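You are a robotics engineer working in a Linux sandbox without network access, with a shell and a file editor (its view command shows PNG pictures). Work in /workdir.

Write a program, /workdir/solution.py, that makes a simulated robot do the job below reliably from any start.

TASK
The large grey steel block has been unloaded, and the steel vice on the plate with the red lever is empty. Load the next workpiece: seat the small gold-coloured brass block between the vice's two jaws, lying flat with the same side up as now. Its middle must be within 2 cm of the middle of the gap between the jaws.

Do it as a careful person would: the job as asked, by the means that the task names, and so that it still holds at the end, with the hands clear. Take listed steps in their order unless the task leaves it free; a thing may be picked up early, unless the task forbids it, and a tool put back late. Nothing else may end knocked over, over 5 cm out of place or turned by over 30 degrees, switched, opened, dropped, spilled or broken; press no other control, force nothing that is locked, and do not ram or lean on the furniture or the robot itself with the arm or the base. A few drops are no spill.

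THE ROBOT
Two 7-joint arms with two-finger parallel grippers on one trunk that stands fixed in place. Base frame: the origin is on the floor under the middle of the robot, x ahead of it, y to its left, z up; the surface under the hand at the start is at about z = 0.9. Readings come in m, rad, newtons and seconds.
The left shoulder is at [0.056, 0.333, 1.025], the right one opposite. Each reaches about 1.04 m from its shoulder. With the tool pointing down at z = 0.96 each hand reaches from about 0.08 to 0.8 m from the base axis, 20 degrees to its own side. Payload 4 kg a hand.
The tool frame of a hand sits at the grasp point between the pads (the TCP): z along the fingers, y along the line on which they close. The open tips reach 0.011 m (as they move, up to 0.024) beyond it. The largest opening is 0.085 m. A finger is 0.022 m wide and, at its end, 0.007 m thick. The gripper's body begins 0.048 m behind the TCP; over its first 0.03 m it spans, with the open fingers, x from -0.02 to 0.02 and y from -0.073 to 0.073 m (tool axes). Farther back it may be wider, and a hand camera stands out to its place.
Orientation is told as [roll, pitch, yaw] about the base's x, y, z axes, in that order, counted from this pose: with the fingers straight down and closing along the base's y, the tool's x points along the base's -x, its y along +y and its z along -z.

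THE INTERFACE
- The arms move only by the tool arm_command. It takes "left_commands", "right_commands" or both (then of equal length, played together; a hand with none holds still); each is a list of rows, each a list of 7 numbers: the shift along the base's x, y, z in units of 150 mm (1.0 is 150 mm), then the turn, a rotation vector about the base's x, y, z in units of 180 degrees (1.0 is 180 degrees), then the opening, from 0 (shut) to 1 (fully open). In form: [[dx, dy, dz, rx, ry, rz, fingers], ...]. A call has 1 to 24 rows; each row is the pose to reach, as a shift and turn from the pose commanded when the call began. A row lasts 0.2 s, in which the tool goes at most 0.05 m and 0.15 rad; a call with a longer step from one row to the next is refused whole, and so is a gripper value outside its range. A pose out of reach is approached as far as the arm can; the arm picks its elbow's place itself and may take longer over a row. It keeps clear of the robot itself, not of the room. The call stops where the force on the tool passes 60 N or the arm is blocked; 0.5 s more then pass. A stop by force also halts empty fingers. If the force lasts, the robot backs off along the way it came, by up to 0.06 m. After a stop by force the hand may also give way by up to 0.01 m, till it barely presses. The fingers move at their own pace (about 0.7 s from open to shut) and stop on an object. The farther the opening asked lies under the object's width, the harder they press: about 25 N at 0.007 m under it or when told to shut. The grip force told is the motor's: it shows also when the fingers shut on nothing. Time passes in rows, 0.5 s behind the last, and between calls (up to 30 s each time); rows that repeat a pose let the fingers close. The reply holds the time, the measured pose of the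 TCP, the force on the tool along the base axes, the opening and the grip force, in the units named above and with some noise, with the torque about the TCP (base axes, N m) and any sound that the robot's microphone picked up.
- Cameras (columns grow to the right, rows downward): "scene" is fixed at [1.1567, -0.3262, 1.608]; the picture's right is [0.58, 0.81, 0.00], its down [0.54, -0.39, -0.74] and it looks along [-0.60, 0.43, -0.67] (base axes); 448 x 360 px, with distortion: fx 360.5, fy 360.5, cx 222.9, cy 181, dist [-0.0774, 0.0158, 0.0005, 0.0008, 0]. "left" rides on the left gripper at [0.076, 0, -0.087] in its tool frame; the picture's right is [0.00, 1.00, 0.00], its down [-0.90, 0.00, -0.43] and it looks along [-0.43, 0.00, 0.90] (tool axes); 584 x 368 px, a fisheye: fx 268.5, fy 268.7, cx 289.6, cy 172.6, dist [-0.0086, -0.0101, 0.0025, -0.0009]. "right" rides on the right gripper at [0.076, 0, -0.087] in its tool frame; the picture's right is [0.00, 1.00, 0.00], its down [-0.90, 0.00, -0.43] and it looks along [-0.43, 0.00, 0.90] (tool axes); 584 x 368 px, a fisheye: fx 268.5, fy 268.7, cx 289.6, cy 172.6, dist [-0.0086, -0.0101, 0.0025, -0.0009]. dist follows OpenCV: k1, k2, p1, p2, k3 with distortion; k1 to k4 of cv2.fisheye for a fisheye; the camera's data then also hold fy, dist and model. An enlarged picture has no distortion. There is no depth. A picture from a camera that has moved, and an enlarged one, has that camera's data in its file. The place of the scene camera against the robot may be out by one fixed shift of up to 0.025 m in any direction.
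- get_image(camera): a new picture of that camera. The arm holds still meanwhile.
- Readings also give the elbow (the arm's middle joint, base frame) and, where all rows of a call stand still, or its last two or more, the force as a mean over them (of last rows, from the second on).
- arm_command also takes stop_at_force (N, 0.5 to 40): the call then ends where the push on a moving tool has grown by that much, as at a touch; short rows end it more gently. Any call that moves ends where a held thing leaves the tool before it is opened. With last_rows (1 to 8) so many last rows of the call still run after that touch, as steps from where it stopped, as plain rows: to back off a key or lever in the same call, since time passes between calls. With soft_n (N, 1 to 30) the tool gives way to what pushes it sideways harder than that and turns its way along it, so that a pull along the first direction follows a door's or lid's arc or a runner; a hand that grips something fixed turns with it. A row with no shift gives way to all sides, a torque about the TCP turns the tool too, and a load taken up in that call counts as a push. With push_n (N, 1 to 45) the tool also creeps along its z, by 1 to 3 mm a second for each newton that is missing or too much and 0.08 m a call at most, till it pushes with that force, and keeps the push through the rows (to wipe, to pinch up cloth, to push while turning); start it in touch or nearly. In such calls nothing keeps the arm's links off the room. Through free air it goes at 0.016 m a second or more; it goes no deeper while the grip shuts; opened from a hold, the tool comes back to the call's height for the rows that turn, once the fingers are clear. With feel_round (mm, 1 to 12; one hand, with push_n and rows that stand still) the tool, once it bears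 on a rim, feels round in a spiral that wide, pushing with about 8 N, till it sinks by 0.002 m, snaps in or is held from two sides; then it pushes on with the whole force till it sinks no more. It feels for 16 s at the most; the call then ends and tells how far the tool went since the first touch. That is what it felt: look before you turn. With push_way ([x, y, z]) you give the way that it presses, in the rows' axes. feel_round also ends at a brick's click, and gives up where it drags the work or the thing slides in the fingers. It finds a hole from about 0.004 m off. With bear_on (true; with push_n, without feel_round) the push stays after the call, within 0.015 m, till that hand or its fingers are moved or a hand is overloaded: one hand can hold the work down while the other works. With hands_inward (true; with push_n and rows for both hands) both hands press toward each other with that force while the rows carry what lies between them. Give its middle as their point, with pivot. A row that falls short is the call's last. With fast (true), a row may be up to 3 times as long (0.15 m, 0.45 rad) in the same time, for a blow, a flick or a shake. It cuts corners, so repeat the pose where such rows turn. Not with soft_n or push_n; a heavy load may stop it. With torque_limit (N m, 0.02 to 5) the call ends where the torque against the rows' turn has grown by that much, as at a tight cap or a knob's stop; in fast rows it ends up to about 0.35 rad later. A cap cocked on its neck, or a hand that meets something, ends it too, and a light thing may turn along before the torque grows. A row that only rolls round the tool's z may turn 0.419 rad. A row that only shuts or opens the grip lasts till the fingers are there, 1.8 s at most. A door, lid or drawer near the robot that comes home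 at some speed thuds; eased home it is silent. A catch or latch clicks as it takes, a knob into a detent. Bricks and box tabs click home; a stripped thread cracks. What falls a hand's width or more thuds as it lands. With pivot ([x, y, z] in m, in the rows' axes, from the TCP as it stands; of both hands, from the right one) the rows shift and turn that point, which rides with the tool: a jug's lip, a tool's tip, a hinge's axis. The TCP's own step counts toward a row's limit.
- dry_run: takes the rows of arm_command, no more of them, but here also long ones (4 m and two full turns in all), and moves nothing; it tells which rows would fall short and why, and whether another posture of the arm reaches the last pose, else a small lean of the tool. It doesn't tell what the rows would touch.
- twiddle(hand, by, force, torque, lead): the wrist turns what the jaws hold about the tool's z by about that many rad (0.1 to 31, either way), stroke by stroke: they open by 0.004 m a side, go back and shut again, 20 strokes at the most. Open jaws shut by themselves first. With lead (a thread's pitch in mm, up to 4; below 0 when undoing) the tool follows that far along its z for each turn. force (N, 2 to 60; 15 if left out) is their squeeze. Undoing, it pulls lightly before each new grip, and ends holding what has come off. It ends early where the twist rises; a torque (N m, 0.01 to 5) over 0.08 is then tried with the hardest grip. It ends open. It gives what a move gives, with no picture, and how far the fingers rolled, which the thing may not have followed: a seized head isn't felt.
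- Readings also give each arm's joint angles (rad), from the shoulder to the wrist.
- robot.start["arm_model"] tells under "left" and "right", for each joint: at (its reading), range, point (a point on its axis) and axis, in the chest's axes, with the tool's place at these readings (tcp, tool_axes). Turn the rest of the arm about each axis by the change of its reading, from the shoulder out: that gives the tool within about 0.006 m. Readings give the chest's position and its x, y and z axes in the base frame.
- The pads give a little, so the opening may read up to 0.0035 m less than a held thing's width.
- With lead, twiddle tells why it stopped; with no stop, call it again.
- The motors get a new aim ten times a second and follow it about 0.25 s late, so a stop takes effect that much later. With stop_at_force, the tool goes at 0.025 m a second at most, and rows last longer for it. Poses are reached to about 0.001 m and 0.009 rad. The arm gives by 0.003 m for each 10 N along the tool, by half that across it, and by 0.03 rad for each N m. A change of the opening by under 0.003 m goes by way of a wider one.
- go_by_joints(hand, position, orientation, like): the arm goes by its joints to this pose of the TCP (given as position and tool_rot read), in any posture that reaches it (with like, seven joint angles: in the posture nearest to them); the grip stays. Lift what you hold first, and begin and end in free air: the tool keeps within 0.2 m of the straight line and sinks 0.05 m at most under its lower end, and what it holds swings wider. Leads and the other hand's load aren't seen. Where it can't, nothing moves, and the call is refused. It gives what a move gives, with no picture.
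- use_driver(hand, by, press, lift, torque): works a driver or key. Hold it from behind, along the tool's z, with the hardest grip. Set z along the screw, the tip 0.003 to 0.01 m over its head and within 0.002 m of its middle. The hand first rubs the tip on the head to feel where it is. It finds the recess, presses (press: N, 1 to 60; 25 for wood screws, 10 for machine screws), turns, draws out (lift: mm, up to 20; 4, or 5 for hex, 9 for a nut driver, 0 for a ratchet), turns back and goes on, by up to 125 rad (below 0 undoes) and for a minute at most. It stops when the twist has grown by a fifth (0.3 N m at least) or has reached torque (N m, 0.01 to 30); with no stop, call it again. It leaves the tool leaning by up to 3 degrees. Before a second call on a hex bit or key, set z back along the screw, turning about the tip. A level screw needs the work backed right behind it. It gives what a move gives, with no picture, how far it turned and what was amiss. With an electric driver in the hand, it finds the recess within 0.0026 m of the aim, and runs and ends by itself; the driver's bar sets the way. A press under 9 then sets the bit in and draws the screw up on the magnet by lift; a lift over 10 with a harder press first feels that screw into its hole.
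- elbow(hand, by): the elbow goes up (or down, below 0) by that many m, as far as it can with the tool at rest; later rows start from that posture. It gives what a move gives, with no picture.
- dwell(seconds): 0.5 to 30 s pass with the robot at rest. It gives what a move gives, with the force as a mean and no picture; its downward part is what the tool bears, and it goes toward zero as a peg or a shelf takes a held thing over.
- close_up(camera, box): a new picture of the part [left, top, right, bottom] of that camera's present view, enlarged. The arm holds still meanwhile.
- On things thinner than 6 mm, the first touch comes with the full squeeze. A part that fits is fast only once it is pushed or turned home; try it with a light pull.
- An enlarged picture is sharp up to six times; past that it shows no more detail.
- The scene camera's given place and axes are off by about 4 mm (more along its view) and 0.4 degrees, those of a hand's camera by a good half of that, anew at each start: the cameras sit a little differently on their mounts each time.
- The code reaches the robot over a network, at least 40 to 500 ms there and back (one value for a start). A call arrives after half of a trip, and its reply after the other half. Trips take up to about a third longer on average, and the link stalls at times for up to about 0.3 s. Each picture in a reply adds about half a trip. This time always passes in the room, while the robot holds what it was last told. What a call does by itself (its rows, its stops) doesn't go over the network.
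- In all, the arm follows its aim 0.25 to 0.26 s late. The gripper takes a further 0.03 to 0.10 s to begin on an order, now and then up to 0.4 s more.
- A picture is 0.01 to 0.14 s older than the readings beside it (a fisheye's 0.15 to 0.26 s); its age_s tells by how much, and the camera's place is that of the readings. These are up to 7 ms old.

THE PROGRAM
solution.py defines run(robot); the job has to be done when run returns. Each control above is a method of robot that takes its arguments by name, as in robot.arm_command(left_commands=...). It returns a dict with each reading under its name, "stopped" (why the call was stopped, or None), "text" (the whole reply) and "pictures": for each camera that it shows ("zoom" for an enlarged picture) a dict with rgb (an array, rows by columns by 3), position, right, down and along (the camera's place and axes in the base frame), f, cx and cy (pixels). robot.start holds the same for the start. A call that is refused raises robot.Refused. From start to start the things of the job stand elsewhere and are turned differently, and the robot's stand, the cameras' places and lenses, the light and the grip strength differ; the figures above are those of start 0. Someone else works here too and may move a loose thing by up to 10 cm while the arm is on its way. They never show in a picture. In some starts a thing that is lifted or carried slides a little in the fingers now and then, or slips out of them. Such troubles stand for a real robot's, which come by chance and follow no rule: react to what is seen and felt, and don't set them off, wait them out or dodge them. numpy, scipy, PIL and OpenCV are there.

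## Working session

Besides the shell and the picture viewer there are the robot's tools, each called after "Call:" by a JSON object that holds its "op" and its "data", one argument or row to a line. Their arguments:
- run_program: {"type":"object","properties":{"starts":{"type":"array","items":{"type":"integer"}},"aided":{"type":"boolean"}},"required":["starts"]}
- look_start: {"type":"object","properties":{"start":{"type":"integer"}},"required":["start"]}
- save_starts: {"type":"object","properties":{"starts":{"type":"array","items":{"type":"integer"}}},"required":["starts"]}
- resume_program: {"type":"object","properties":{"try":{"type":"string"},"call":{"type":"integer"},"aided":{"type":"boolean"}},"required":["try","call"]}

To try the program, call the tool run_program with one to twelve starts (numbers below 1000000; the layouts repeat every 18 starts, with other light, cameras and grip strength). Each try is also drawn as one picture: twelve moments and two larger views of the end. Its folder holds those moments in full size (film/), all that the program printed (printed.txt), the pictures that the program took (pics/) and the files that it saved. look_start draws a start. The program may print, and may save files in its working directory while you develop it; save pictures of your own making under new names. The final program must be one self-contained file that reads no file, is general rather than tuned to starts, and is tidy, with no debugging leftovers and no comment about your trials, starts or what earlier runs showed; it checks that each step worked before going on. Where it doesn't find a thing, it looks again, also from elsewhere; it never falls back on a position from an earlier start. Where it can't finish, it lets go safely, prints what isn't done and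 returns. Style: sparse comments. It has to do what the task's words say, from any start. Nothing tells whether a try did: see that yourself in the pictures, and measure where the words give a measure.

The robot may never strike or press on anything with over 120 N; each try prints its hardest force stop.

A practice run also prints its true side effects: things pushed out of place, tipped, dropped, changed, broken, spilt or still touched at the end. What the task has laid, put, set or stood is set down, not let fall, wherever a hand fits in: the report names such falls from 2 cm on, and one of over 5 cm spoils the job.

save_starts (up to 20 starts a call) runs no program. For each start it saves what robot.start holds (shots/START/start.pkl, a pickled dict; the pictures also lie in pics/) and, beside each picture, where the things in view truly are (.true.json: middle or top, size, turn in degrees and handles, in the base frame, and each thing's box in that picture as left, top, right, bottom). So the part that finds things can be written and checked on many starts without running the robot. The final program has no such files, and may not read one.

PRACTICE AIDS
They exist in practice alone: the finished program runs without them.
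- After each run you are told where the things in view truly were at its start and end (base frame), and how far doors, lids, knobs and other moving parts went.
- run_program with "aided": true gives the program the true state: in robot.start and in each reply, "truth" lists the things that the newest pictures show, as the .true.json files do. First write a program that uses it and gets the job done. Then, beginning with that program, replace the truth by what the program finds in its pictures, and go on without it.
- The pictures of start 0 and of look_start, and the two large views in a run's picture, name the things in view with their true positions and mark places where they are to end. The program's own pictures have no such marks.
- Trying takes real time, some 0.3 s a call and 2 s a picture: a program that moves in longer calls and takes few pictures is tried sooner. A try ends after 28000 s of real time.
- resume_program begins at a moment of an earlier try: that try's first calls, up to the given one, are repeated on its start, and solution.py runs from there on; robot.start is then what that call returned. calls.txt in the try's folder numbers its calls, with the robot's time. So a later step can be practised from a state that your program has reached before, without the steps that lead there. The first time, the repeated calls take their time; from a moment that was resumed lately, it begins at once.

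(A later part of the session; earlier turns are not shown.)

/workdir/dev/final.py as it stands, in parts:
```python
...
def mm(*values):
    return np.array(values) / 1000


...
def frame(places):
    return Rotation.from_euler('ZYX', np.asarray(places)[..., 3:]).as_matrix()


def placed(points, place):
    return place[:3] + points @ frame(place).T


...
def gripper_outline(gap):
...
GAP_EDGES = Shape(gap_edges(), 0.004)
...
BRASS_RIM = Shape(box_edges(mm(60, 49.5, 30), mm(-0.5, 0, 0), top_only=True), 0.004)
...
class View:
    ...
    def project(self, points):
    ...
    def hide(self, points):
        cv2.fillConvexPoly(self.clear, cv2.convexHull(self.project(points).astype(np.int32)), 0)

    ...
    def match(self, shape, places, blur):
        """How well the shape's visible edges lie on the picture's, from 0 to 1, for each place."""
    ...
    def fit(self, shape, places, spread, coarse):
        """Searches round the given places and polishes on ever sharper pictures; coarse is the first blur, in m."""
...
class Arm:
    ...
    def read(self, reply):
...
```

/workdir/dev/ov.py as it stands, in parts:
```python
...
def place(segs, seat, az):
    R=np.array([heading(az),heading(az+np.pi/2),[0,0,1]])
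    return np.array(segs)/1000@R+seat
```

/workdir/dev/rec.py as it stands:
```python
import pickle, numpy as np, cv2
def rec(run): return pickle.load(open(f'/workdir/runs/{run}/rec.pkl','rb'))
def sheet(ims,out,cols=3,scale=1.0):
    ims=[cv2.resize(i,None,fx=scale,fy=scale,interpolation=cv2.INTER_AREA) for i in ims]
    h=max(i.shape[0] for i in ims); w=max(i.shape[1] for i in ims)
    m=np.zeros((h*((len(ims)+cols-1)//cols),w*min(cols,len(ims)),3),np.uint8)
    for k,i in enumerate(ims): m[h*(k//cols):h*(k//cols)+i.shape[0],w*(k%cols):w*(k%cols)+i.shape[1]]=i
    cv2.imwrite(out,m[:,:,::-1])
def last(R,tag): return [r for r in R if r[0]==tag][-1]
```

```bash
cd /workdir; grep -n "> load" runs/013_start19/log.txt; awk '/> load/{f=1} f' runs/013_start19/log.txt | sed -e 's/ q \[[^]]*\]//' | cut -c1-200
```

```text
86:  > load [0.6102 0.0683 0.9141 0.1697 0.     0.    ]
  > load [0.6102 0.0683 0.9141 0.1697 0.     0.    ]
    > sight_hold
      #32 PIC zoom [0.608, 0.067, 0.915] 9.0 0
      = fit_brass 0.73 [ 0.6122  0.0641  0.9143  0.177  -0.0034  0.    ]
    < sight_hold True off [-342.749   -43.6922 -112.6986] pitch -0.19 level 66.7
    #33 t=76.4 arm 6 [0.6067 0.0667 0.9387] [-0.002  1.166 -2.972] F [0.3, -0.2, -7.4] w 0.0499 
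    #34 t=80.3 arm 16 [0.7949 0.0515 1.0473] [0.    1.194 2.847] F [0.1, -0.1, -8.3] w 0.0499 
    > seat
      > sight_hold
        #35 PIC zoom [0.798, 0.051, 1.041] -17.0 1
        = fit_brass 0.83 [ 0.7993  0.0466  1.0401 -0.2957 -0.0183  0.    ]
      < sight_hold True off [-159.9924   -0.2048   13.093 ] pitch -1.05 level 67.4
      > glide
        #36 t=82.9 arm 7 [0.8422 0.0361 1.0424] [0.    1.192 2.847] F [0.1, -0.4, -7.1] w 0.0499 
        #37 t=87.5 arm 16 [0.8946 0.0183 1.0404] [0.011 1.206 2.857] F [-0.9, 0.7, -7.4] w 0.0499 
        #38 t=91.3 arm 16 [0.945  0.0005 1.0371] [-0.015  1.199  2.833] F [0.4, -0.1, -5.9] w 0.0499 
      < glide None off [-1.4299 -0.2384  2.9029] pitch -1.34 level 67.4
      > sight_hold
        #39 PIC zoom [0.948, 0.0, 1.031] -17.0 2
        = fit_brass 0.82 [ 0.9498 -0.0046  1.0296 -0.2974 -0.028   0.    ]
      < sight_hold True off [-1.004  -0.3793  2.5952] pitch -1.60 level 67.1
      > lower 0.0
        #40 t=93.8 arm 6 [0.9465 0.0006 1.0334] [-0.002  1.176  2.843] F [0.1, 0.7, -4.0] w 0.0499 
        #41 t=97.1 arm 20 [0.9462 0.0001 1.0334] [-0.002  1.176  2.843] F [0.5, -0.4, -1.4] w 0.0499 stopped in row 14 (left hand): the force on the tool changed by as much as was asked; the 
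        > sight_hold
          #42 PIC zoom [0.949, -0.001, 1.027] -17.0 0
          = fit_brass 0.77 [ 0.9514 -0.0052  1.0264 -0.2975 -0.0388  0.    ]
        < sight_hold True off [ 0.7033 -0.3525 -0.6012] pitch -2.22 level 65.2
      < lower True off [ 0.7033 -0.3525 -0.6012] pitch -2.22 level 65.2
      #43 t=99.8 arm 7 [0.9476 0.0004 1.0348] [0.003 1.134 2.847] F [0.0, 0.8, -4.5] w 0.0499 
      > sight_hold
        #44 PIC zoom [0.95, 0.0, 1.028] -17.0 2
        = fit_brass 0.79 [ 0.9515 -0.0048  1.0274 -0.2971  0.0354  0.    ]
      < sight_hold True off [ 0.6993 -0.0083  0.3549] pitch 2.03 level 67.0
      > lower 0.0012
        #45 t=102.4 arm 7 [0.9475 0.0003 1.0335] [-0.002  1.171  2.842] F [-0.3, 1.2, -5.1] w 0.0499 
        #46 t=105.5 arm 20 [0.9473 0.0005 1.0334] [-0.001  1.174  2.841] F [1.3, 0.5, -3.0] w 0.0499 stopped in row 13 (left hand): the force on the tool changed by as much as was asked; the 
        > sight_hold
          #47 PIC zoom [0.95, 0.0, 1.027] -17.0 0
          = fit_brass 0.77 [ 0.9515 -0.0046  1.0259 -0.2996  0.0059  0.    ]
        < sight_hold True off [ 0.587   0.1767 -1.0938] pitch 0.34 level 67.6
      < lower True off [ 0.587   0.1767 -1.0938] pitch 0.34 level 67.6
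      #48 t=108.6 arm 1 [0.9476 0.0008 1.0323] [0.    1.174 2.843] F [-0.3, 0.5, 0.5] w 0.0734 
      > inspect_vice [ 0.9518 -0.0043  1.0248 -0.2986  0.0059  0.    ]
        #49 t=110.4 arm 6 [ 0.9475 -0.0002  1.0471] [0.    1.174 2.843] F [0.3, 0.3, -0.3] w 0.0734 
        #50 t=112.2 arm 6 [0.9192 0.0064 1.0734] [0.018 1.169 2.861] F [0.5, 0.6, -0.2] w 0.0734 
        #51 PIC zoom [0.95, 0.0, 1.027] -17.0 0
        = fit_brass 0.66 [ 0.9551 -0.005   1.0275 -0.2982 -0.1283  0.0195]
      < inspect_vice [ 0.9551 -0.005   1.0275 -0.2982 -0.1283  0.0195] off [4.1991 0.9858 0.4958] ang [-17.0846  -7.3512   1.1178]
    < seat [ 0.9551 -0.005   1.0275 -0.2982 -0.1283  0.0195] 
  < load [ 0.9551 -0.005   1.0275 -0.2982 -0.1283  0.0195] 
< fetch [ 0.9551 -0.005   1.0275 -0.2982 -0.1283  0.0195] 
> reseat [ 0.9551 -0.005   1.0275 -0.2982 -0.1283  0.0195]
  > take [ 0.9516 -0.0039  1.0338 -0.2982  1.1694] 0.05
    #52 t=114.1 arm 3 [ 0.9521 -0.0039  1.0694] [-0.016  1.168  2.829] F [0.2, 1.3, 0.3] w 0.0734 
    #53 t=117.1 arm 12 [ 0.95   -0.0034  1.0336] [0.016 1.17  2.859] F [0.0, -0.5, -0.8] w 0.0734 
    #54 t=118.9 arm 1 [ 0.9503 -0.0017  1.034 ] [0.011 1.169 2.857] F [-2.3, 2.4, 0.3] w 0.0511 
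  < take True 
  #55 t=120.9 arm 7 [ 0.95   -0.0033  1.0342] [0.011 1.159 2.855] F [-1.7, 1.9, -4.9] w 0.0511 
  > seat
    > sight_hold
      #56 PIC zoom [0.95, -0.003, 1.027] -17.0 1
      = fit_brass 0.65 [ 0.9537 -0.0083  1.0281 -0.2937 -0.0905  0.    ]
    < sight_hold True off [ 3.8561 -2.5776  1.1398] pitch -5.18 level 61.2
    > lower 0.0
      #57 t=124.1 arm 10 [ 0.9493 -0.0003  1.0335] [-0.014  1.065  2.833] F [1.6, 1.1, -4.3] w 0.0509 
      #58 t=125.4 arm 3 [ 0.949  -0.0009  1.0337] [-0.005  1.068  2.818] F [6.5, -2.6, -3.8] w 0.0505 
      #59 t=127.2 arm 6 [ 0.9486 -0.0009  1.0337] [-0.009  1.075  2.822] F [8.0, -2.4, -4.2] w 0.0505 
      #60 t=129.0 arm 6 [ 0.9484 -0.0009  1.0336] [0.009 1.07  2.847] F [11.2, -3.6, -5.0] w 0.0509 
      #61 t=130.3 arm 3 [ 0.9479 -0.001   1.0336] [0.011 1.071 2.859] F [12.4, -5.3, -3.9] w 0.0509 
      #62 t=134.9 arm 20 [ 0.9471 -0.0012  1.0332] [-0.005  1.092  2.847] F [12.0, -5.2, -2.5] w 0.0511 
      > sight_hold
        #63 PIC zoom [0.948, -0.001, 1.026] -18.0 4
        = fit_brass 0.77 [ 0.9497 -0.0058  1.025  -0.3142  0.0679  0.    ]
      < sight_hold True off [-0.681  -1.5298 -1.9904] pitch 3.89 level 66.5
    < lower True off [-0.681  -1.5298 -1.9904] pitch 3.89 level 66.5
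    #64 t=137.9 arm 9 [ 0.9459 -0.0007  1.0341] [-0.002  1.14   2.85 ] F [6.5, -5.1, -3.4] w 0.0511 
    > sight_hold
      #65 PIC zoom [0.948, -0.001, 1.027] -19.0 2
      = fit_brass 0.76 [ 0.9491 -0.0055  1.0258 -0.3163  0.0274  0.    ]
    < sight_hold True off [-1.3945 -1.4204 -1.1624] pitch 1.57 level 66.9
    > lower 0.0012
      #66 t=140.4 arm 6 [ 0.9462 -0.0002  1.0338] [0.002 1.166 2.852] F [-1.1, -2.7, -5.4] w 0.0508 
      #67 t=141.6 arm 3 [0.9465 0.     1.0339] [0.023 1.162 2.867] F [-6.8, -0.7, -5.3] w 0.0508 
      #68 t=142.8 arm 3 [0.9464 0.     1.034 ] [0.007 1.168 2.854] F [-13.7, 0.9, -4.9] w 0.0508 
      #69 t=144.1 arm 3 [0.9466 0.     1.0341] [-0.002  1.164  2.845] F [-18.3, 1.1, -3.8] w 0.0508 
      #70 t=145.3 arm 3 [0.9467 0.0002 1.0346] [-0.004  1.164  2.841] F [-23.3, 2.5, -4.2] w 0.0508 
      #71 t=148.4 arm 20 [0.9461 0.0003 1.0341] [-0.01   1.174  2.818] F [-3.9, 1.0, -3.6] w 0.0501 stopped in row 12 (left hand): the force on the tool changed by as much as was asked; the 
      > sight_hold
        #72 PIC zoom [0.948, 0.0, 1.026] -19.0 2
        = fit_brass 0.67 [ 0.9515 -0.0053  1.0263 -0.3228 -0.0562  0.    ]
      < sight_hold True off [ 0.8146 -0.4739 -0.6782] pitch -3.22 level 64.0
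    < lower True off [ 0.8146 -0.4739 -0.6782] pitch -3.22 level 64.0
    #73 t=151.2 arm 8 [0.9467 0.0006 1.0333] [0.014 1.127 2.842] F [2.6, 0.0, -5.6] w 0.0501 
    > sight_hold
      #74 PIC zoom [0.949, 0.0, 1.025] -19.0 4
      = fit_brass 0.8 [ 0.9505 -0.0046  1.0243 -0.3172  0.0635  0.    ]
    < sight_hold True off [-0.3487 -0.1002 -2.6597] pitch 3.64 level 68.2
    > lower -0.0012
      #75 t=154.0 arm 8 [0.9458 0.0003 1.034 ] [-0.019  1.175  2.82 ] F [8.5, -2.7, -5.4] w 0.0504 
      #76 t=155.8 arm 6 [0.9456 0.0004 1.034 ] [-0.017  1.187  2.825] F [4.3, -1.9, -5.0] w 0.0504 
      #77 t=157.1 arm 3 [0.9454 0.0004 1.0341] [-0.012  1.194  2.834] F [6.6, -1.2, -5.2] w 0.0507 
      #78 t=161.2 arm 20 [0.9466 0.0028 1.0354] [0.023 1.21  2.906] F [5.5, -1.2, -3.8] w 0.0502 stopped in row 17 (left hand): the force on the tool changed by as much as was asked; the 
      > sight_hold
        #79 PIC zoom [0.95, 0.002, 1.028] -15.0 1
        = fit_brass 0.83 [ 0.9515 -0.0023  1.0267 -0.2562 -0.0122  0.    ]
      < sight_hold True off [-0.1086  2.4051 -0.3252] pitch -0.70 level 68.6
    < lower True off [-0.1086  2.4051 -0.3252] pitch -0.70 level 68.6
    #80 t=164.2 arm 1 [0.9468 0.0025 1.0351] [0.018 1.206 2.904] F [0.0, 0.2, 0.4] w 0.0747 
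    > inspect_vice [ 0.9517 -0.0025  1.0263 -0.2544 -0.0082  0.    ]
      #81 t=166.1 arm 6 [0.9431 0.0024 1.0504] [0.017 1.204 2.913] F [0.1, -0.5, 0.0] w 0.0747 
      #82 t=167.9 arm 6 [0.9196 0.0052 1.0742] [0.    1.166 2.839] F [0.1, -0.1, 0.2] w 0.0747 
      #83 PIC zoom [0.95, 0.002, 1.027] -15.0 0
      = fit_brass 0.71 [ 0.9524 -0.0026  1.0255 -0.2542  0.0087  0.001 ]
    < inspect_vice [ 0.9524 -0.0026  1.0255 -0.2542  0.0087  0.001 ] off [ 0.8432  2.353  -1.4659] ang [-14.5664   0.4996   0.0578]
  < seat [ 0.9524 -0.0026  1.0255 -0.2542  0.0087  0.001 ] 
< reseat [ 0.9524 -0.0026  1.0255 -0.2542  0.0087  0.001 ] 
#84 t=170.9 arm 9 [0.7881 0.0519 1.0927] [0.002 1.168 2.847] F [-0.7, -0.2, -0.3] w 0.0747 
```

View /workdir/runs/013_start19/film.png

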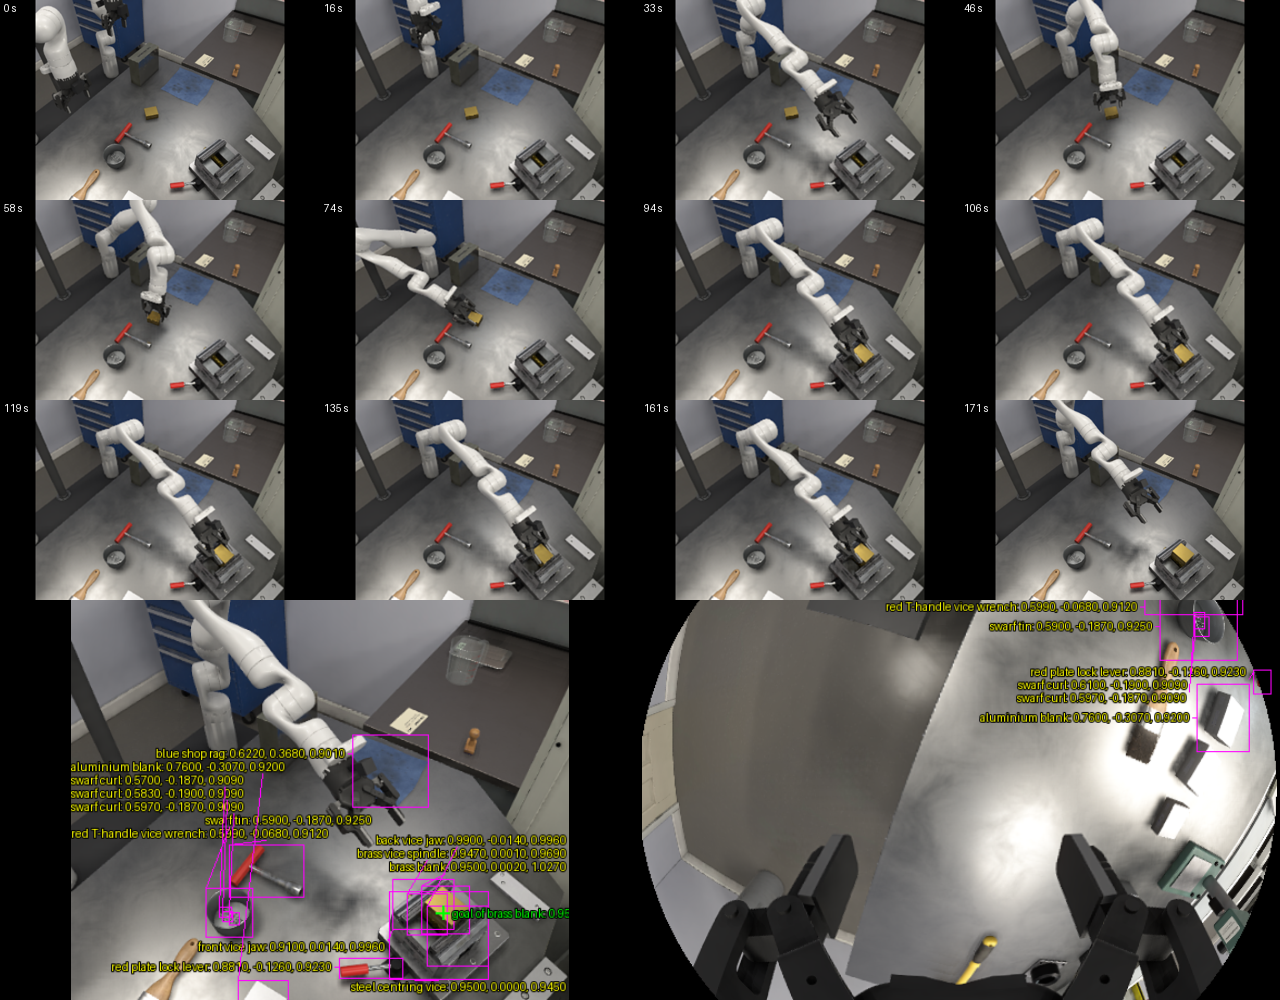

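```bash
cd /workdir/dev; cat > lib2.py <<'E'
import sys, glob, time, os
sys.path.insert(0,'/workdir/dev')
from rec import *
exec(open('/workdir/dev/final.py').read())
np.set_printoptions(precision=2,suppress=True,linewidth=200)
AZ=np.radians(-19)
def runs(pat): return sorted(os.path.basename(os.path.dirname(p)) for p in glob.glob(f'/workdir/runs/{pat}_*/rec.pkl'))
def draw(view,shape,place,box=None,scale=2,gamma=0.7,im=None,color=(255,0,0)):
    rgb=view.picture['rgb']; l,t,r,b=box or (0,0,rgb.shape[1],rgb.shape[0])
    if im is None:
        im=((rgb[t:b,l:r]/255.)**gamma*255*(0.6+0.4*view.clear[t:b,l:r,None])).astype(np.uint8)
        im=cv2.resize(im,None,fx=scale,fy=scale,interpolation=cv2.INTER_CUBIC)
    if place is None: return im
    R=frame(place); eye=R.T@(view.origin-place[:3])
    seen=np.einsum('nj,nfj->nf',eye-shape.points,shape.faces).max(1)>0
    for x,y in view.project(shape.points[seen]@R.T+place[:3]): cv2.circle(im,(int(round((x-l+.5)*scale-.5)),int(round((y-t+.5)*scale-.5))),1,color,-1)
    return im
def tblock(r):
    b=r[2]['brass blank']; return np.array([*b['centre'],np.radians(b['yaw']),0,0])
def tvice(r): return np.array([*r[2]['vice jaws']['top'],AZ,0,0])
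def hview(r):
    if 'scene' in r[0] or r[4].get('cam')=='scene': return View(r[1])
    v=View(r[1],r[4]['shift'])
    if 'zoom' not in r[0]:
        for p in gripper_outline(r[4]['width']): v.hide(r[4]['pose'][:3]+p@r[4]['axes'].T)
    return v
def err(p,T,period=2*np.pi):
    if p is None: return 'none'
    return '%5.1f %5.1f %5.1f %5.1f'%(*((p-T)[:3]*1000),np.degrees((p[3]-T[3]+period/2)%period-period/2))
E
python3 - <<'E'
from lib2 import *
R=rec('013_start19'); D={r[0]:r for r in R}
fits={'42_zoom':[0.9514,-0.0052,1.0264,-0.2975,-0.0388,0],'47_zoom':[0.9515,-0.0046,1.0259,-0.2996,0.0059,0],'51_zoom':[0.9551,-0.005,1.0275,-0.2982,-0.1283,0.0195],'56_zoom':[0.9537,-0.0083,1.0281,-0.2937,-0.0905,0],'83_zoom':[0.9524,-0.0026,1.0255,-0.2542,0.0087,0.001]}
ims=[draw(hview(D[k]),BRASS_RIM,np.array(f),scale=1) for k,f in fits.items()]
ims.append(draw(hview(D['14_zoom']),GAP_EDGES,np.array([0.951,-0.0046,1.012,5.9559,0,0]),scale=1))
print([i.shape for i in ims])
sheet(ims,'/tmp/a.png',3)
E
```

```text
[(584, 584, 3), (584, 584, 3), (584, 584, 3), (584, 584, 3), (584, 584, 3), (584, 584, 3)]
```

View /tmp/a.png

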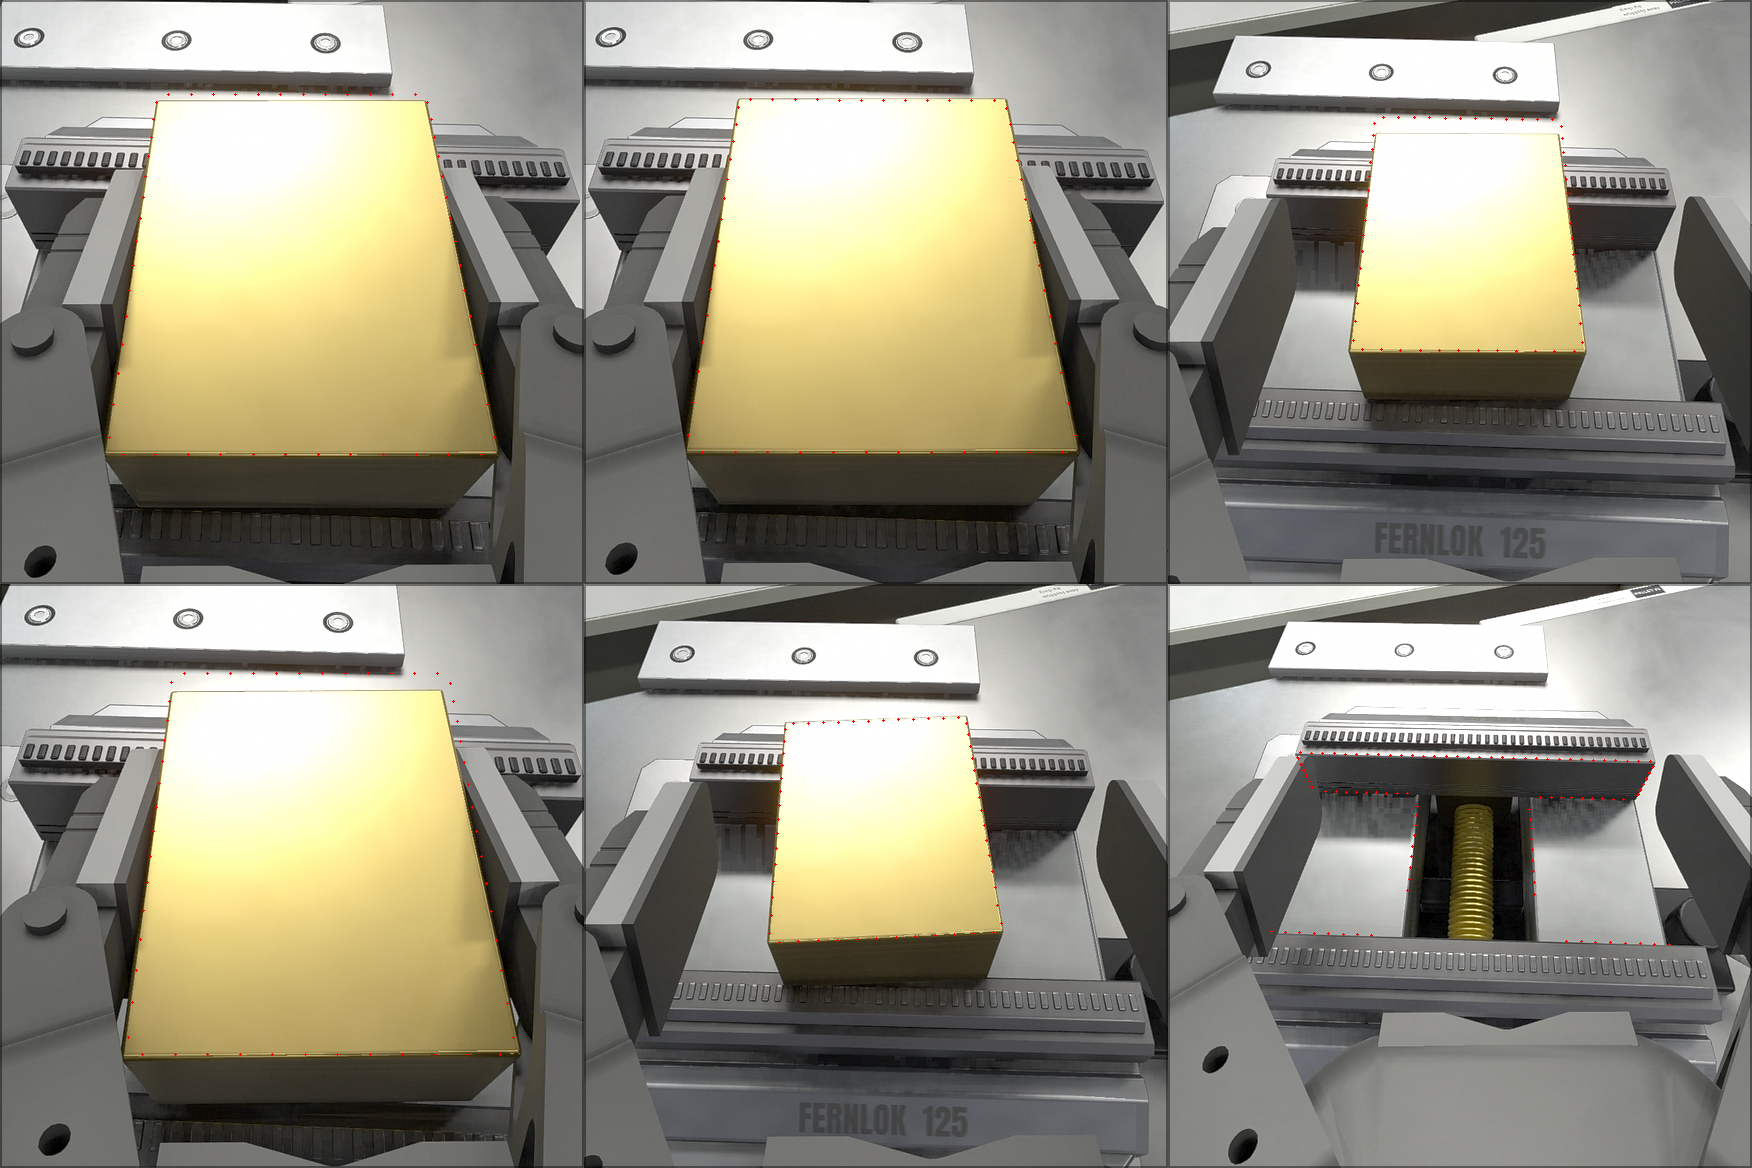

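```bash
cd /workdir/dev; cat > t12.py <<'E'
from lib2 import *
R=rec('013_start19'); D={r[0]:r for r in R}
fits={'42_zoom':[0.9514,-0.0052,1.0264,-0.2975,-0.0388,0],'47_zoom':[0.9515,-0.0046,1.0259,-0.2996,0.0059,0],'51_zoom':[0.9551,-0.005,1.0275,-0.2982,-0.1283,0.0195],'56_zoom':[0.9537,-0.0083,1.0281,-0.2937,-0.0905,0],'39_zoom':[0.9498,-0.0046,1.0296,-0.2974,-0.028,0]}
def rocked(place,angles):
    hinge=mm(-30,0,15); out=np.tile(place,(len(angles),1)); out[:,4]=angles
    out[:,:3]=placed(hinge,place)-frame(out)@hinge
    return out
for k,f in fits.items():
    v=hview(D[k]); f=np.array(f); A=np.radians(np.arange(-9,6,1.0))
    print(k,D[k][2]['brass blank'])
    P=rocked(f,A)
    for blur in (1.0,2.0):
        print('  ',blur,v.match(BRASS_RIM,P,blur))
    out=[]
    for p in P:
        g=v.fit(BRASS_RIM,p,[0.0003,0.0003,0.0005,0.003,0.003,0],0.0002); out.append((np.degrees(g.place[4]),g.score))
    print('  ',' '.join('%.1f:%.2f'%o for o in out))
E
python3 t12.py
```

```text
42_zoom {'name': 'brass blank', 'centre': [0.949, -0.001, 1.027], 'size': [0.06, 0.05, 0.03], 'yaw': -17.0, 'tilt': 0, 'foot_top_z': [1.012, 1.042]}
   1.0 [0.5  0.49 0.43 0.45 0.49 0.51 0.65 0.72 0.71 0.71 0.52 0.41 0.36 0.33 0.31]
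   2.0 [0.6  0.6  0.55 0.56 0.58 0.63 0.74 0.78 0.75 0.77 0.66 0.58 0.51 0.46 0.41]
   -9.0:0.54 -8.5:0.54 -7.6:0.50 -5.6:0.52 -5.2:0.54 -3.3:0.69 -2.7:0.72 -2.1:0.73 -0.7:0.75 0.3:0.76 0.7:0.76 1.5:0.71 2.6:0.60 3.9:0.52 4.6:0.47
47_zoom {'name': 'brass blank', 'centre': [0.95, 0.0, 1.027], 'size': [0.06, 0.05, 0.03], 'yaw': -17.0, 'tilt': 0, 'foot_top_z': [1.012, 1.042]}
   1.0 [0.36 0.49 0.44 0.41 0.44 0.48 0.54 0.69 0.71 0.69 0.62 0.51 0.43 0.38 0.35]
   2.0 [0.5  0.59 0.58 0.53 0.56 0.59 0.66 0.76 0.78 0.76 0.73 0.63 0.58 0.51 0.47]
   -9.0:0.54 -8.1:0.53 -7.4:0.51 -5.6:0.54 -5.0:0.55 -3.3:0.68 -2.7:0.71 -1.9:0.73 -1.5:0.73 0.4:0.76 0.4:0.76 1.4:0.72 2.5:0.60 3.6:0.56 4.6:0.50
51_zoom {'name': 'brass blank', 'centre': [0.95, 0.0, 1.027], 'size': [0.06, 0.05, 0.03], 'yaw': -17.0, 'tilt': 0, 'foot_top_z': [1.012, 1.042]}
   1.0 [0.63 0.68 0.68 0.58 0.53 0.54 0.54 0.59 0.6  0.57 0.46 0.38 0.32 0.28 0.25]
   2.0 [0.71 0.75 0.74 0.69 0.62 0.59 0.61 0.66 0.66 0.66 0.64 0.58 0.55 0.52 0.47]
   -9.0:0.68 -7.9:0.69 -7.3:0.69 -6.2:0.67 -5.5:0.65 -3.9:0.56 -2.5:0.62 -1.6:0.67 -0.8:0.68 0.0:0.68 0.6:0.69 1.4:0.65 2.9:0.57 3.9:0.51 4.7:0.40
56_zoom {'name': 'brass blank', 'centre': [0.95, -0.003, 1.027], 'size': [0.06, 0.05, 0.03], 'yaw': -17.0, 'tilt': 1, 'foot_top_z': [1.012, 1.043]}
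   1.0 [0.42 0.46 0.47 0.53 0.58 0.52 0.47 0.47 0.52 0.52 0.41 0.34 0.27 0.24 0.22]
   2.0 [0.54 0.57 0.59 0.65 0.68 0.64 0.58 0.6  0.71 0.66 0.61 0.51 0.45 0.39 0.34]
   -8.7:0.49 -7.3:0.57 -6.6:0.59 -5.9:0.59 -5.0:0.60 -4.1:0.59 -3.6:0.56 -1.2:0.65 -0.5:0.72 0.1:0.75 0.9:0.74 1.5:0.67 2.7:0.60 4.0:0.46 4.8:0.43
39_zoom {'name': 'brass blank', 'centre': [0.948, 0.0, 1.031], 'size': [0.06, 0.05, 0.03], 'yaw': -17.0, 'tilt': 2, 'foot_top_z': [1.015, 1.047]}
   1.0 [0.35 0.38 0.42 0.53 0.51 0.55 0.64 0.76 0.68 0.52 0.43 0.38 0.34 0.32 0.31]
   2.0 [0.43 0.46 0.55 0.64 0.66 0.63 0.69 0.8  0.8  0.63 0.58 0.52 0.46 0.42 0.39]
   -8.9:0.41 -7.4:0.61 -6.9:0.61 -6.4:0.60 -4.7:0.58 -3.3:0.69 -2.2:0.78 -1.7:0.79 -1.4:0.79 -0.6:0.77 0.9:0.59 1.6:0.57 2.6:0.51 4.0:0.48 4.9:0.44
```

```bash
cd /workdir/dev; python3 - <<'E'
from lib2 import *
for run in runs('01[0-3]'):
    R=rec(run); print(run,[ (r[0]) for r in R], R[-1][4].keys() if R[-1][4] else None)
E
```

```text
010_start0 ['start_scene', 'start_left', 'start_right', 'survey1', 'scene2', 'survey2', 'vice_far', 'vice_far_zoom', 'vice_near', 'vice_near_zoom', 'hover', 'hover_zoom', 'around', 'gripped', 'x', 'hover', 'hover_zoom', 'around', 'gripped', 'lifted', 'carried', 'released', 'hover', 'hover_zoom', 'around', 'gripped', 'lifted', 'before', 'before_zoom', 'before2', 'over', 'above', 'touch', 'let_go', 'check', 'end'] dict_keys(['pose', 'axes', 'width'])
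010_start1 ['start_scene', 'start_left', 'start_right', 'survey1', 'scene2', 'survey2', 'vice_far', 'vice_far_zoom', 'vice_near', 'vice_near_zoom', 'hover', 'hover_zoom', 'around', 'gripped', 'lifted', 'carried', 'released', 'hover', 'hover_zoom', 'around', 'gripped', 'lifted', 'before', 'before_zoom', 'before2', 'over', 'above', 'touch', 'let_go', 'check', 'end'] dict_keys(['pose', 'axes', 'width'])
010_start13 ['start_scene', 'start_left', 'start_right', 'survey1', 'scene2', 'survey2', 'vice_far', 'vice_far_zoom', 'vice_near', 'vice_near_zoom', 'hover', 'hover_zoom', 'hover', 'hover_zoom', 'around', 'gripped', 'lifted', 'carried', 'released', 'hover', 'hover_zoom', 'around', 'gripped', 'lifted', 'before', 'before_zoom', 'lost', 'hover', 'hover_zoom', 'around', 'gripped', 'lifted', 'before', 'before_zoom', 'before2', 'over', 'above', 'touch', 'let_go', 'check', 'end'] dict_keys(['pose', 'axes', 'width'])
010_start8 ['start_scene', 'start_left', 'start_right', 'survey1', 'scene2', 'survey2', 'vice_far', 'vice_far_zoom', 'vice_near', 'vice_near_zoom', 'hover', 'hover_zoom', 'hover', 'hover_zoom', 'around', 'gripped', 'lifted', 'carried', 'released', 'hover', 'hover_zoom', 'around', 'gripped', 'lifted', 'before', 'before_zoom', 'before2', 'over', 'above', 'touch', 'let_go', 'check', 'end'] dict_keys(['pose', 'axes', 'width'])
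011_start20 ['start_scene', 'start_left', 'start_right', 'survey1', 'scene2', 'survey2', 'vice_far', 'vice_far_zoom', 'vice_near', 'vice_near_zoom', 'hover', 'hover_zoom', 'around', 'gripped', 'lifted', 'carried', 'released', 'hover', 'hover_zoom', 'around', 'gripped', 'lifted', 'before', 'before_zoom', 'before2', 'over', 'above', 'touch', 'let_go', 'check', 'end'] dict_keys(['pose', 'axes', 'width'])
011_start21 ['start_scene', 'start_left', 'start_right', 'survey1', 'scene2', 'survey2', 'vice_far', 'vice_far_zoom', 'vice_near', 'vice_near_zoom', 'hover', 'hover_zoom', 'around', 'gripped', 'lifted', 'carried', 'released', 'hover', 'hover_zoom', 'around', 'gripped', 'lifted', 'before', 'before_zoom', 'before2', 'over', 'above', 'touch', 'let_go', 'check', 'end'] dict_keys(['pose', 'axes', 'width'])
011_start22 ['start_scene', 'start_left', 'start_right', 'survey1', 'scene2', 'survey2', 'vice_far', 'vice_far_zoom', 'vice_near', 'vice_near_zoom', 'hover', 'hover_zoom', 'around', 'gripped', 'lifted', 'carried', 'lost', 'hover', 'hover_zoom', 'around', 'gripped', 'lifted', 'carried', 'lost', 'hover', 'hover_zoom', 'around', 'gripped', 'lifted', 'before', 'before_zoom', 'before2', 'over', 'above', 'touch', 'let_go', 'check', 'end'] dict_keys(['pose', 'axes', 'width'])
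011_start23 ['start_scene', 'start_left', 'start_right', 'survey1', 'scene2', 'survey2', 'vice_far', 'vice_far_zoom', 'vice_near', 'vice_near_zoom', 'hover', 'hover_zoom', 'hover', 'hover_zoom', 'around', 'gripped', 'lifted', 'carried', 'lost', 'hover', 'hover_zoom', 'around', 'gripped', 'lifted', 'before', 'before_zoom', 'before2', 'over', 'above', 'touch', 'let_go', 'check', 'end'] dict_keys(['pose', 'axes', 'width'])
011_start24 ['start_scene', 'start_left', 'start_right', 'survey1', 'scene2', 'survey2', 'vice_far', 'vice_far_zoom', 'vice_near', 'vice_near_zoom', 'hover', 'hover_zoom', 'around', 'gripped', 'lifted', 'carried', 'released', 'hover', 'hover_zoom', 'around', 'gripped', 'lifted', 'before', 'before_zoom', 'before2', 'over', 'above', 'touch', 'let_go', 'check', 'end'] dict_keys(['pose', 'axes', 'width'])
011_start25 ['start_scene', 'start_left', 'start_right', 'survey1', 'scene2', 'survey2', 'vice_far', 'vice_far_zoom', 'vice_near', 'vice_near_zoom', 'hover', 'hover_zoom', 'hover', 'hover_zoom', 'around', 'gripped', 'lifted', 'carried', 'released', 'hover', 'hover_zoom', 'around', 'gripped', 'lifted', 'before', 'before_zoom', 'before2', 'over', 'above', 'touch', 'let_go', 'check', 'end'] dict_keys(['pose', 'axes', 'width'])
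011_start27 ['start_scene', 'start_left', 'start_right', 'survey1', 'scene2', 'survey2', 'vice_far', 'vice_far_zoom', 'vice_near', 'vice_near_zoom', 'hover', 'hover_zoom', 'hover', 'hover_zoom', 'around', 'gripped', 'lifted', 'carried', 'released', 'hover', 'hover_zoom', 'around', 'gripped', 'lifted', 'before', 'before_zoom', 'before2', 'over', 'above', 'touch', 'let_go', 'check', 'end'] dict_keys(['pose', 'axes', 'width'])
011_start28 ['start_scene', 'start_left', 'start_right', 'survey1', 'scene2', 'survey2', 'vice_far', 'vice_far_zoom', 'vice_near', 'vice_near_zoom', 'hover', 'hover_zoom', 'around', 'gripped', 'lifted', 'carried', 'released', 'hover', 'hover_zoom', 'around', 'gripped', 'lifted', 'before', 'before_zoom', 'before2', 'over', 'above', 'touch', 'let_go', 'check', 'end'] dict_keys(['pose', 'axes', 'width'])
011_start29 ['start_scene', 'start_left', 'start_right', 'survey1', 'scene2', 'survey2', 'vice_far', 'vice_far_zoom', 'vice_near', 'vice_near_zoom', 'hover', 'hover_zoom', 'around', 'gripped', 'lifted', 'carried', 'released', 'hover', 'hover_zoom', 'around', 'gripped', 'lifted', 'before', 'before_zoom', 'before2', 'over', 'above', 'touch', 'let_go', 'check', 'end'] dict_keys(['pose', 'axes', 'width'])
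011_start30 ['start_scene', 'start_left', 'start_right', 'survey1', 'scene2', 'survey2', 'vice_far', 'vice_far_zoom', 'vice_near', 'vice_near_zoom', 'hover', 'hover_zoom', 'around', 'gripped', 'lifted', 'carried', 'released', 'hover', 'hover_zoom', 'around', 'gripped', 'lifted', 'before', 'before_zoom', 'before2', 'over', 'above', 'touch', 'let_go', 'check', 'end'] dict_keys(['pose', 'axes', 'width'])
011_start32 ['start_scene', 'start_left', 'start_right', 'survey1', 'scene2', 'survey2', 'vice_far', 'vice_far_zoom', 'vice_near', 'vice_near_zoom', 'hover', 'hover_zoom', 'around', 'gripped', 'lifted', 'carried', 'released', 'hover', 'hover_zoom', 'around', 'gripped', 'lifted', 'before', 'before_zoom', 'before2', 'over', 'above', 'touch', 'let_go', 'check', 'end'] dict_keys(['pose', 'axes', 'width'])
011_start33 ['start_scene', 'start_left', 'start_right', 'survey1', 'scene2', 'survey2', 'vice_far', 'vice_far_zoom', 'vice_near', 'vice_near_zoom', 'hover', 'hover_zoom', 'around', 'gripped', 'lifted', 'carried', 'released', 'hover', 'hover_zoom', 'around', 'gripped', 'lifted', 'before', 'before_zoom', 'before2', 'over', 'above', 'touch', 'let_go', 'check', 'end'] dict_keys(['pose', 'axes', 'width'])
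012_start19 ['5_left', '7_left', '9_left', '10_scene', '12_zoom', '14_zoom', '17_left', '19_left', '28_left', '30_left', '34_zoom'] dict_keys(['pose', 'axes', 'width', 'shift', 'where'])
012_start22 ['5_left', '7_left', '9_left', '10_scene', '12_zoom', '14_zoom', '17_left', '26_left', '28_left', '32_zoom'] dict_keys(['pose', 'axes', 'width', 'shift', 'where'])
013_start19 ['5_left', '7_left', '9_left', '10_scene', '12_zoom', '14_zoom', '17_left', '26_left', '28_left', '32_zoom', '35_zoom', '39_zoom', '42_zoom', '44_zoom', '47_zoom', '51_zoom', '56_zoom', '63_zoom', '65_zoom', '72_zoom', '74_zoom', '79_zoom', '83_zoom'] dict_keys(['pose', 'axes', 'width', 'shift', 'where'])
013_start22 ['5_left', '7_left', '9_left', '10_scene', '12_zoom', '14_zoom', '17_left', '19_left', '21_left', '30_left', '32_left', '36_zoom', '40_left', '42_left', '46_zoom', '50_left', '52_left', '56_zoom', '59_zoom', '64_zoom', '67_zoom', '70_zoom', '74_zoom'] dict_keys(['pose', 'axes', 'width', 'shift', 'where'])
013_start23 ['5_left', '7_left', '9_left', '10_scene', '12_zoom', '14_zoom', '17_left', '19_left', '28_left', '30_left', '34_zoom', '37_zoom', '41_zoom', '46_zoom', '50_zoom'] dict_keys(['pose', 'axes', 'width', 'shift', 'where'])
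013_start33 ['5_left', '7_left', '9_left', '10_scene', '12_zoom', '14_zoom', '17_left', '19_left', '28_left', '30_left', '34_zoom', '37_zoom', '41_zoom', '47_zoom', '51_zoom'] dict_keys(['pose', 'axes', 'width', 'shift', 'where'])
```

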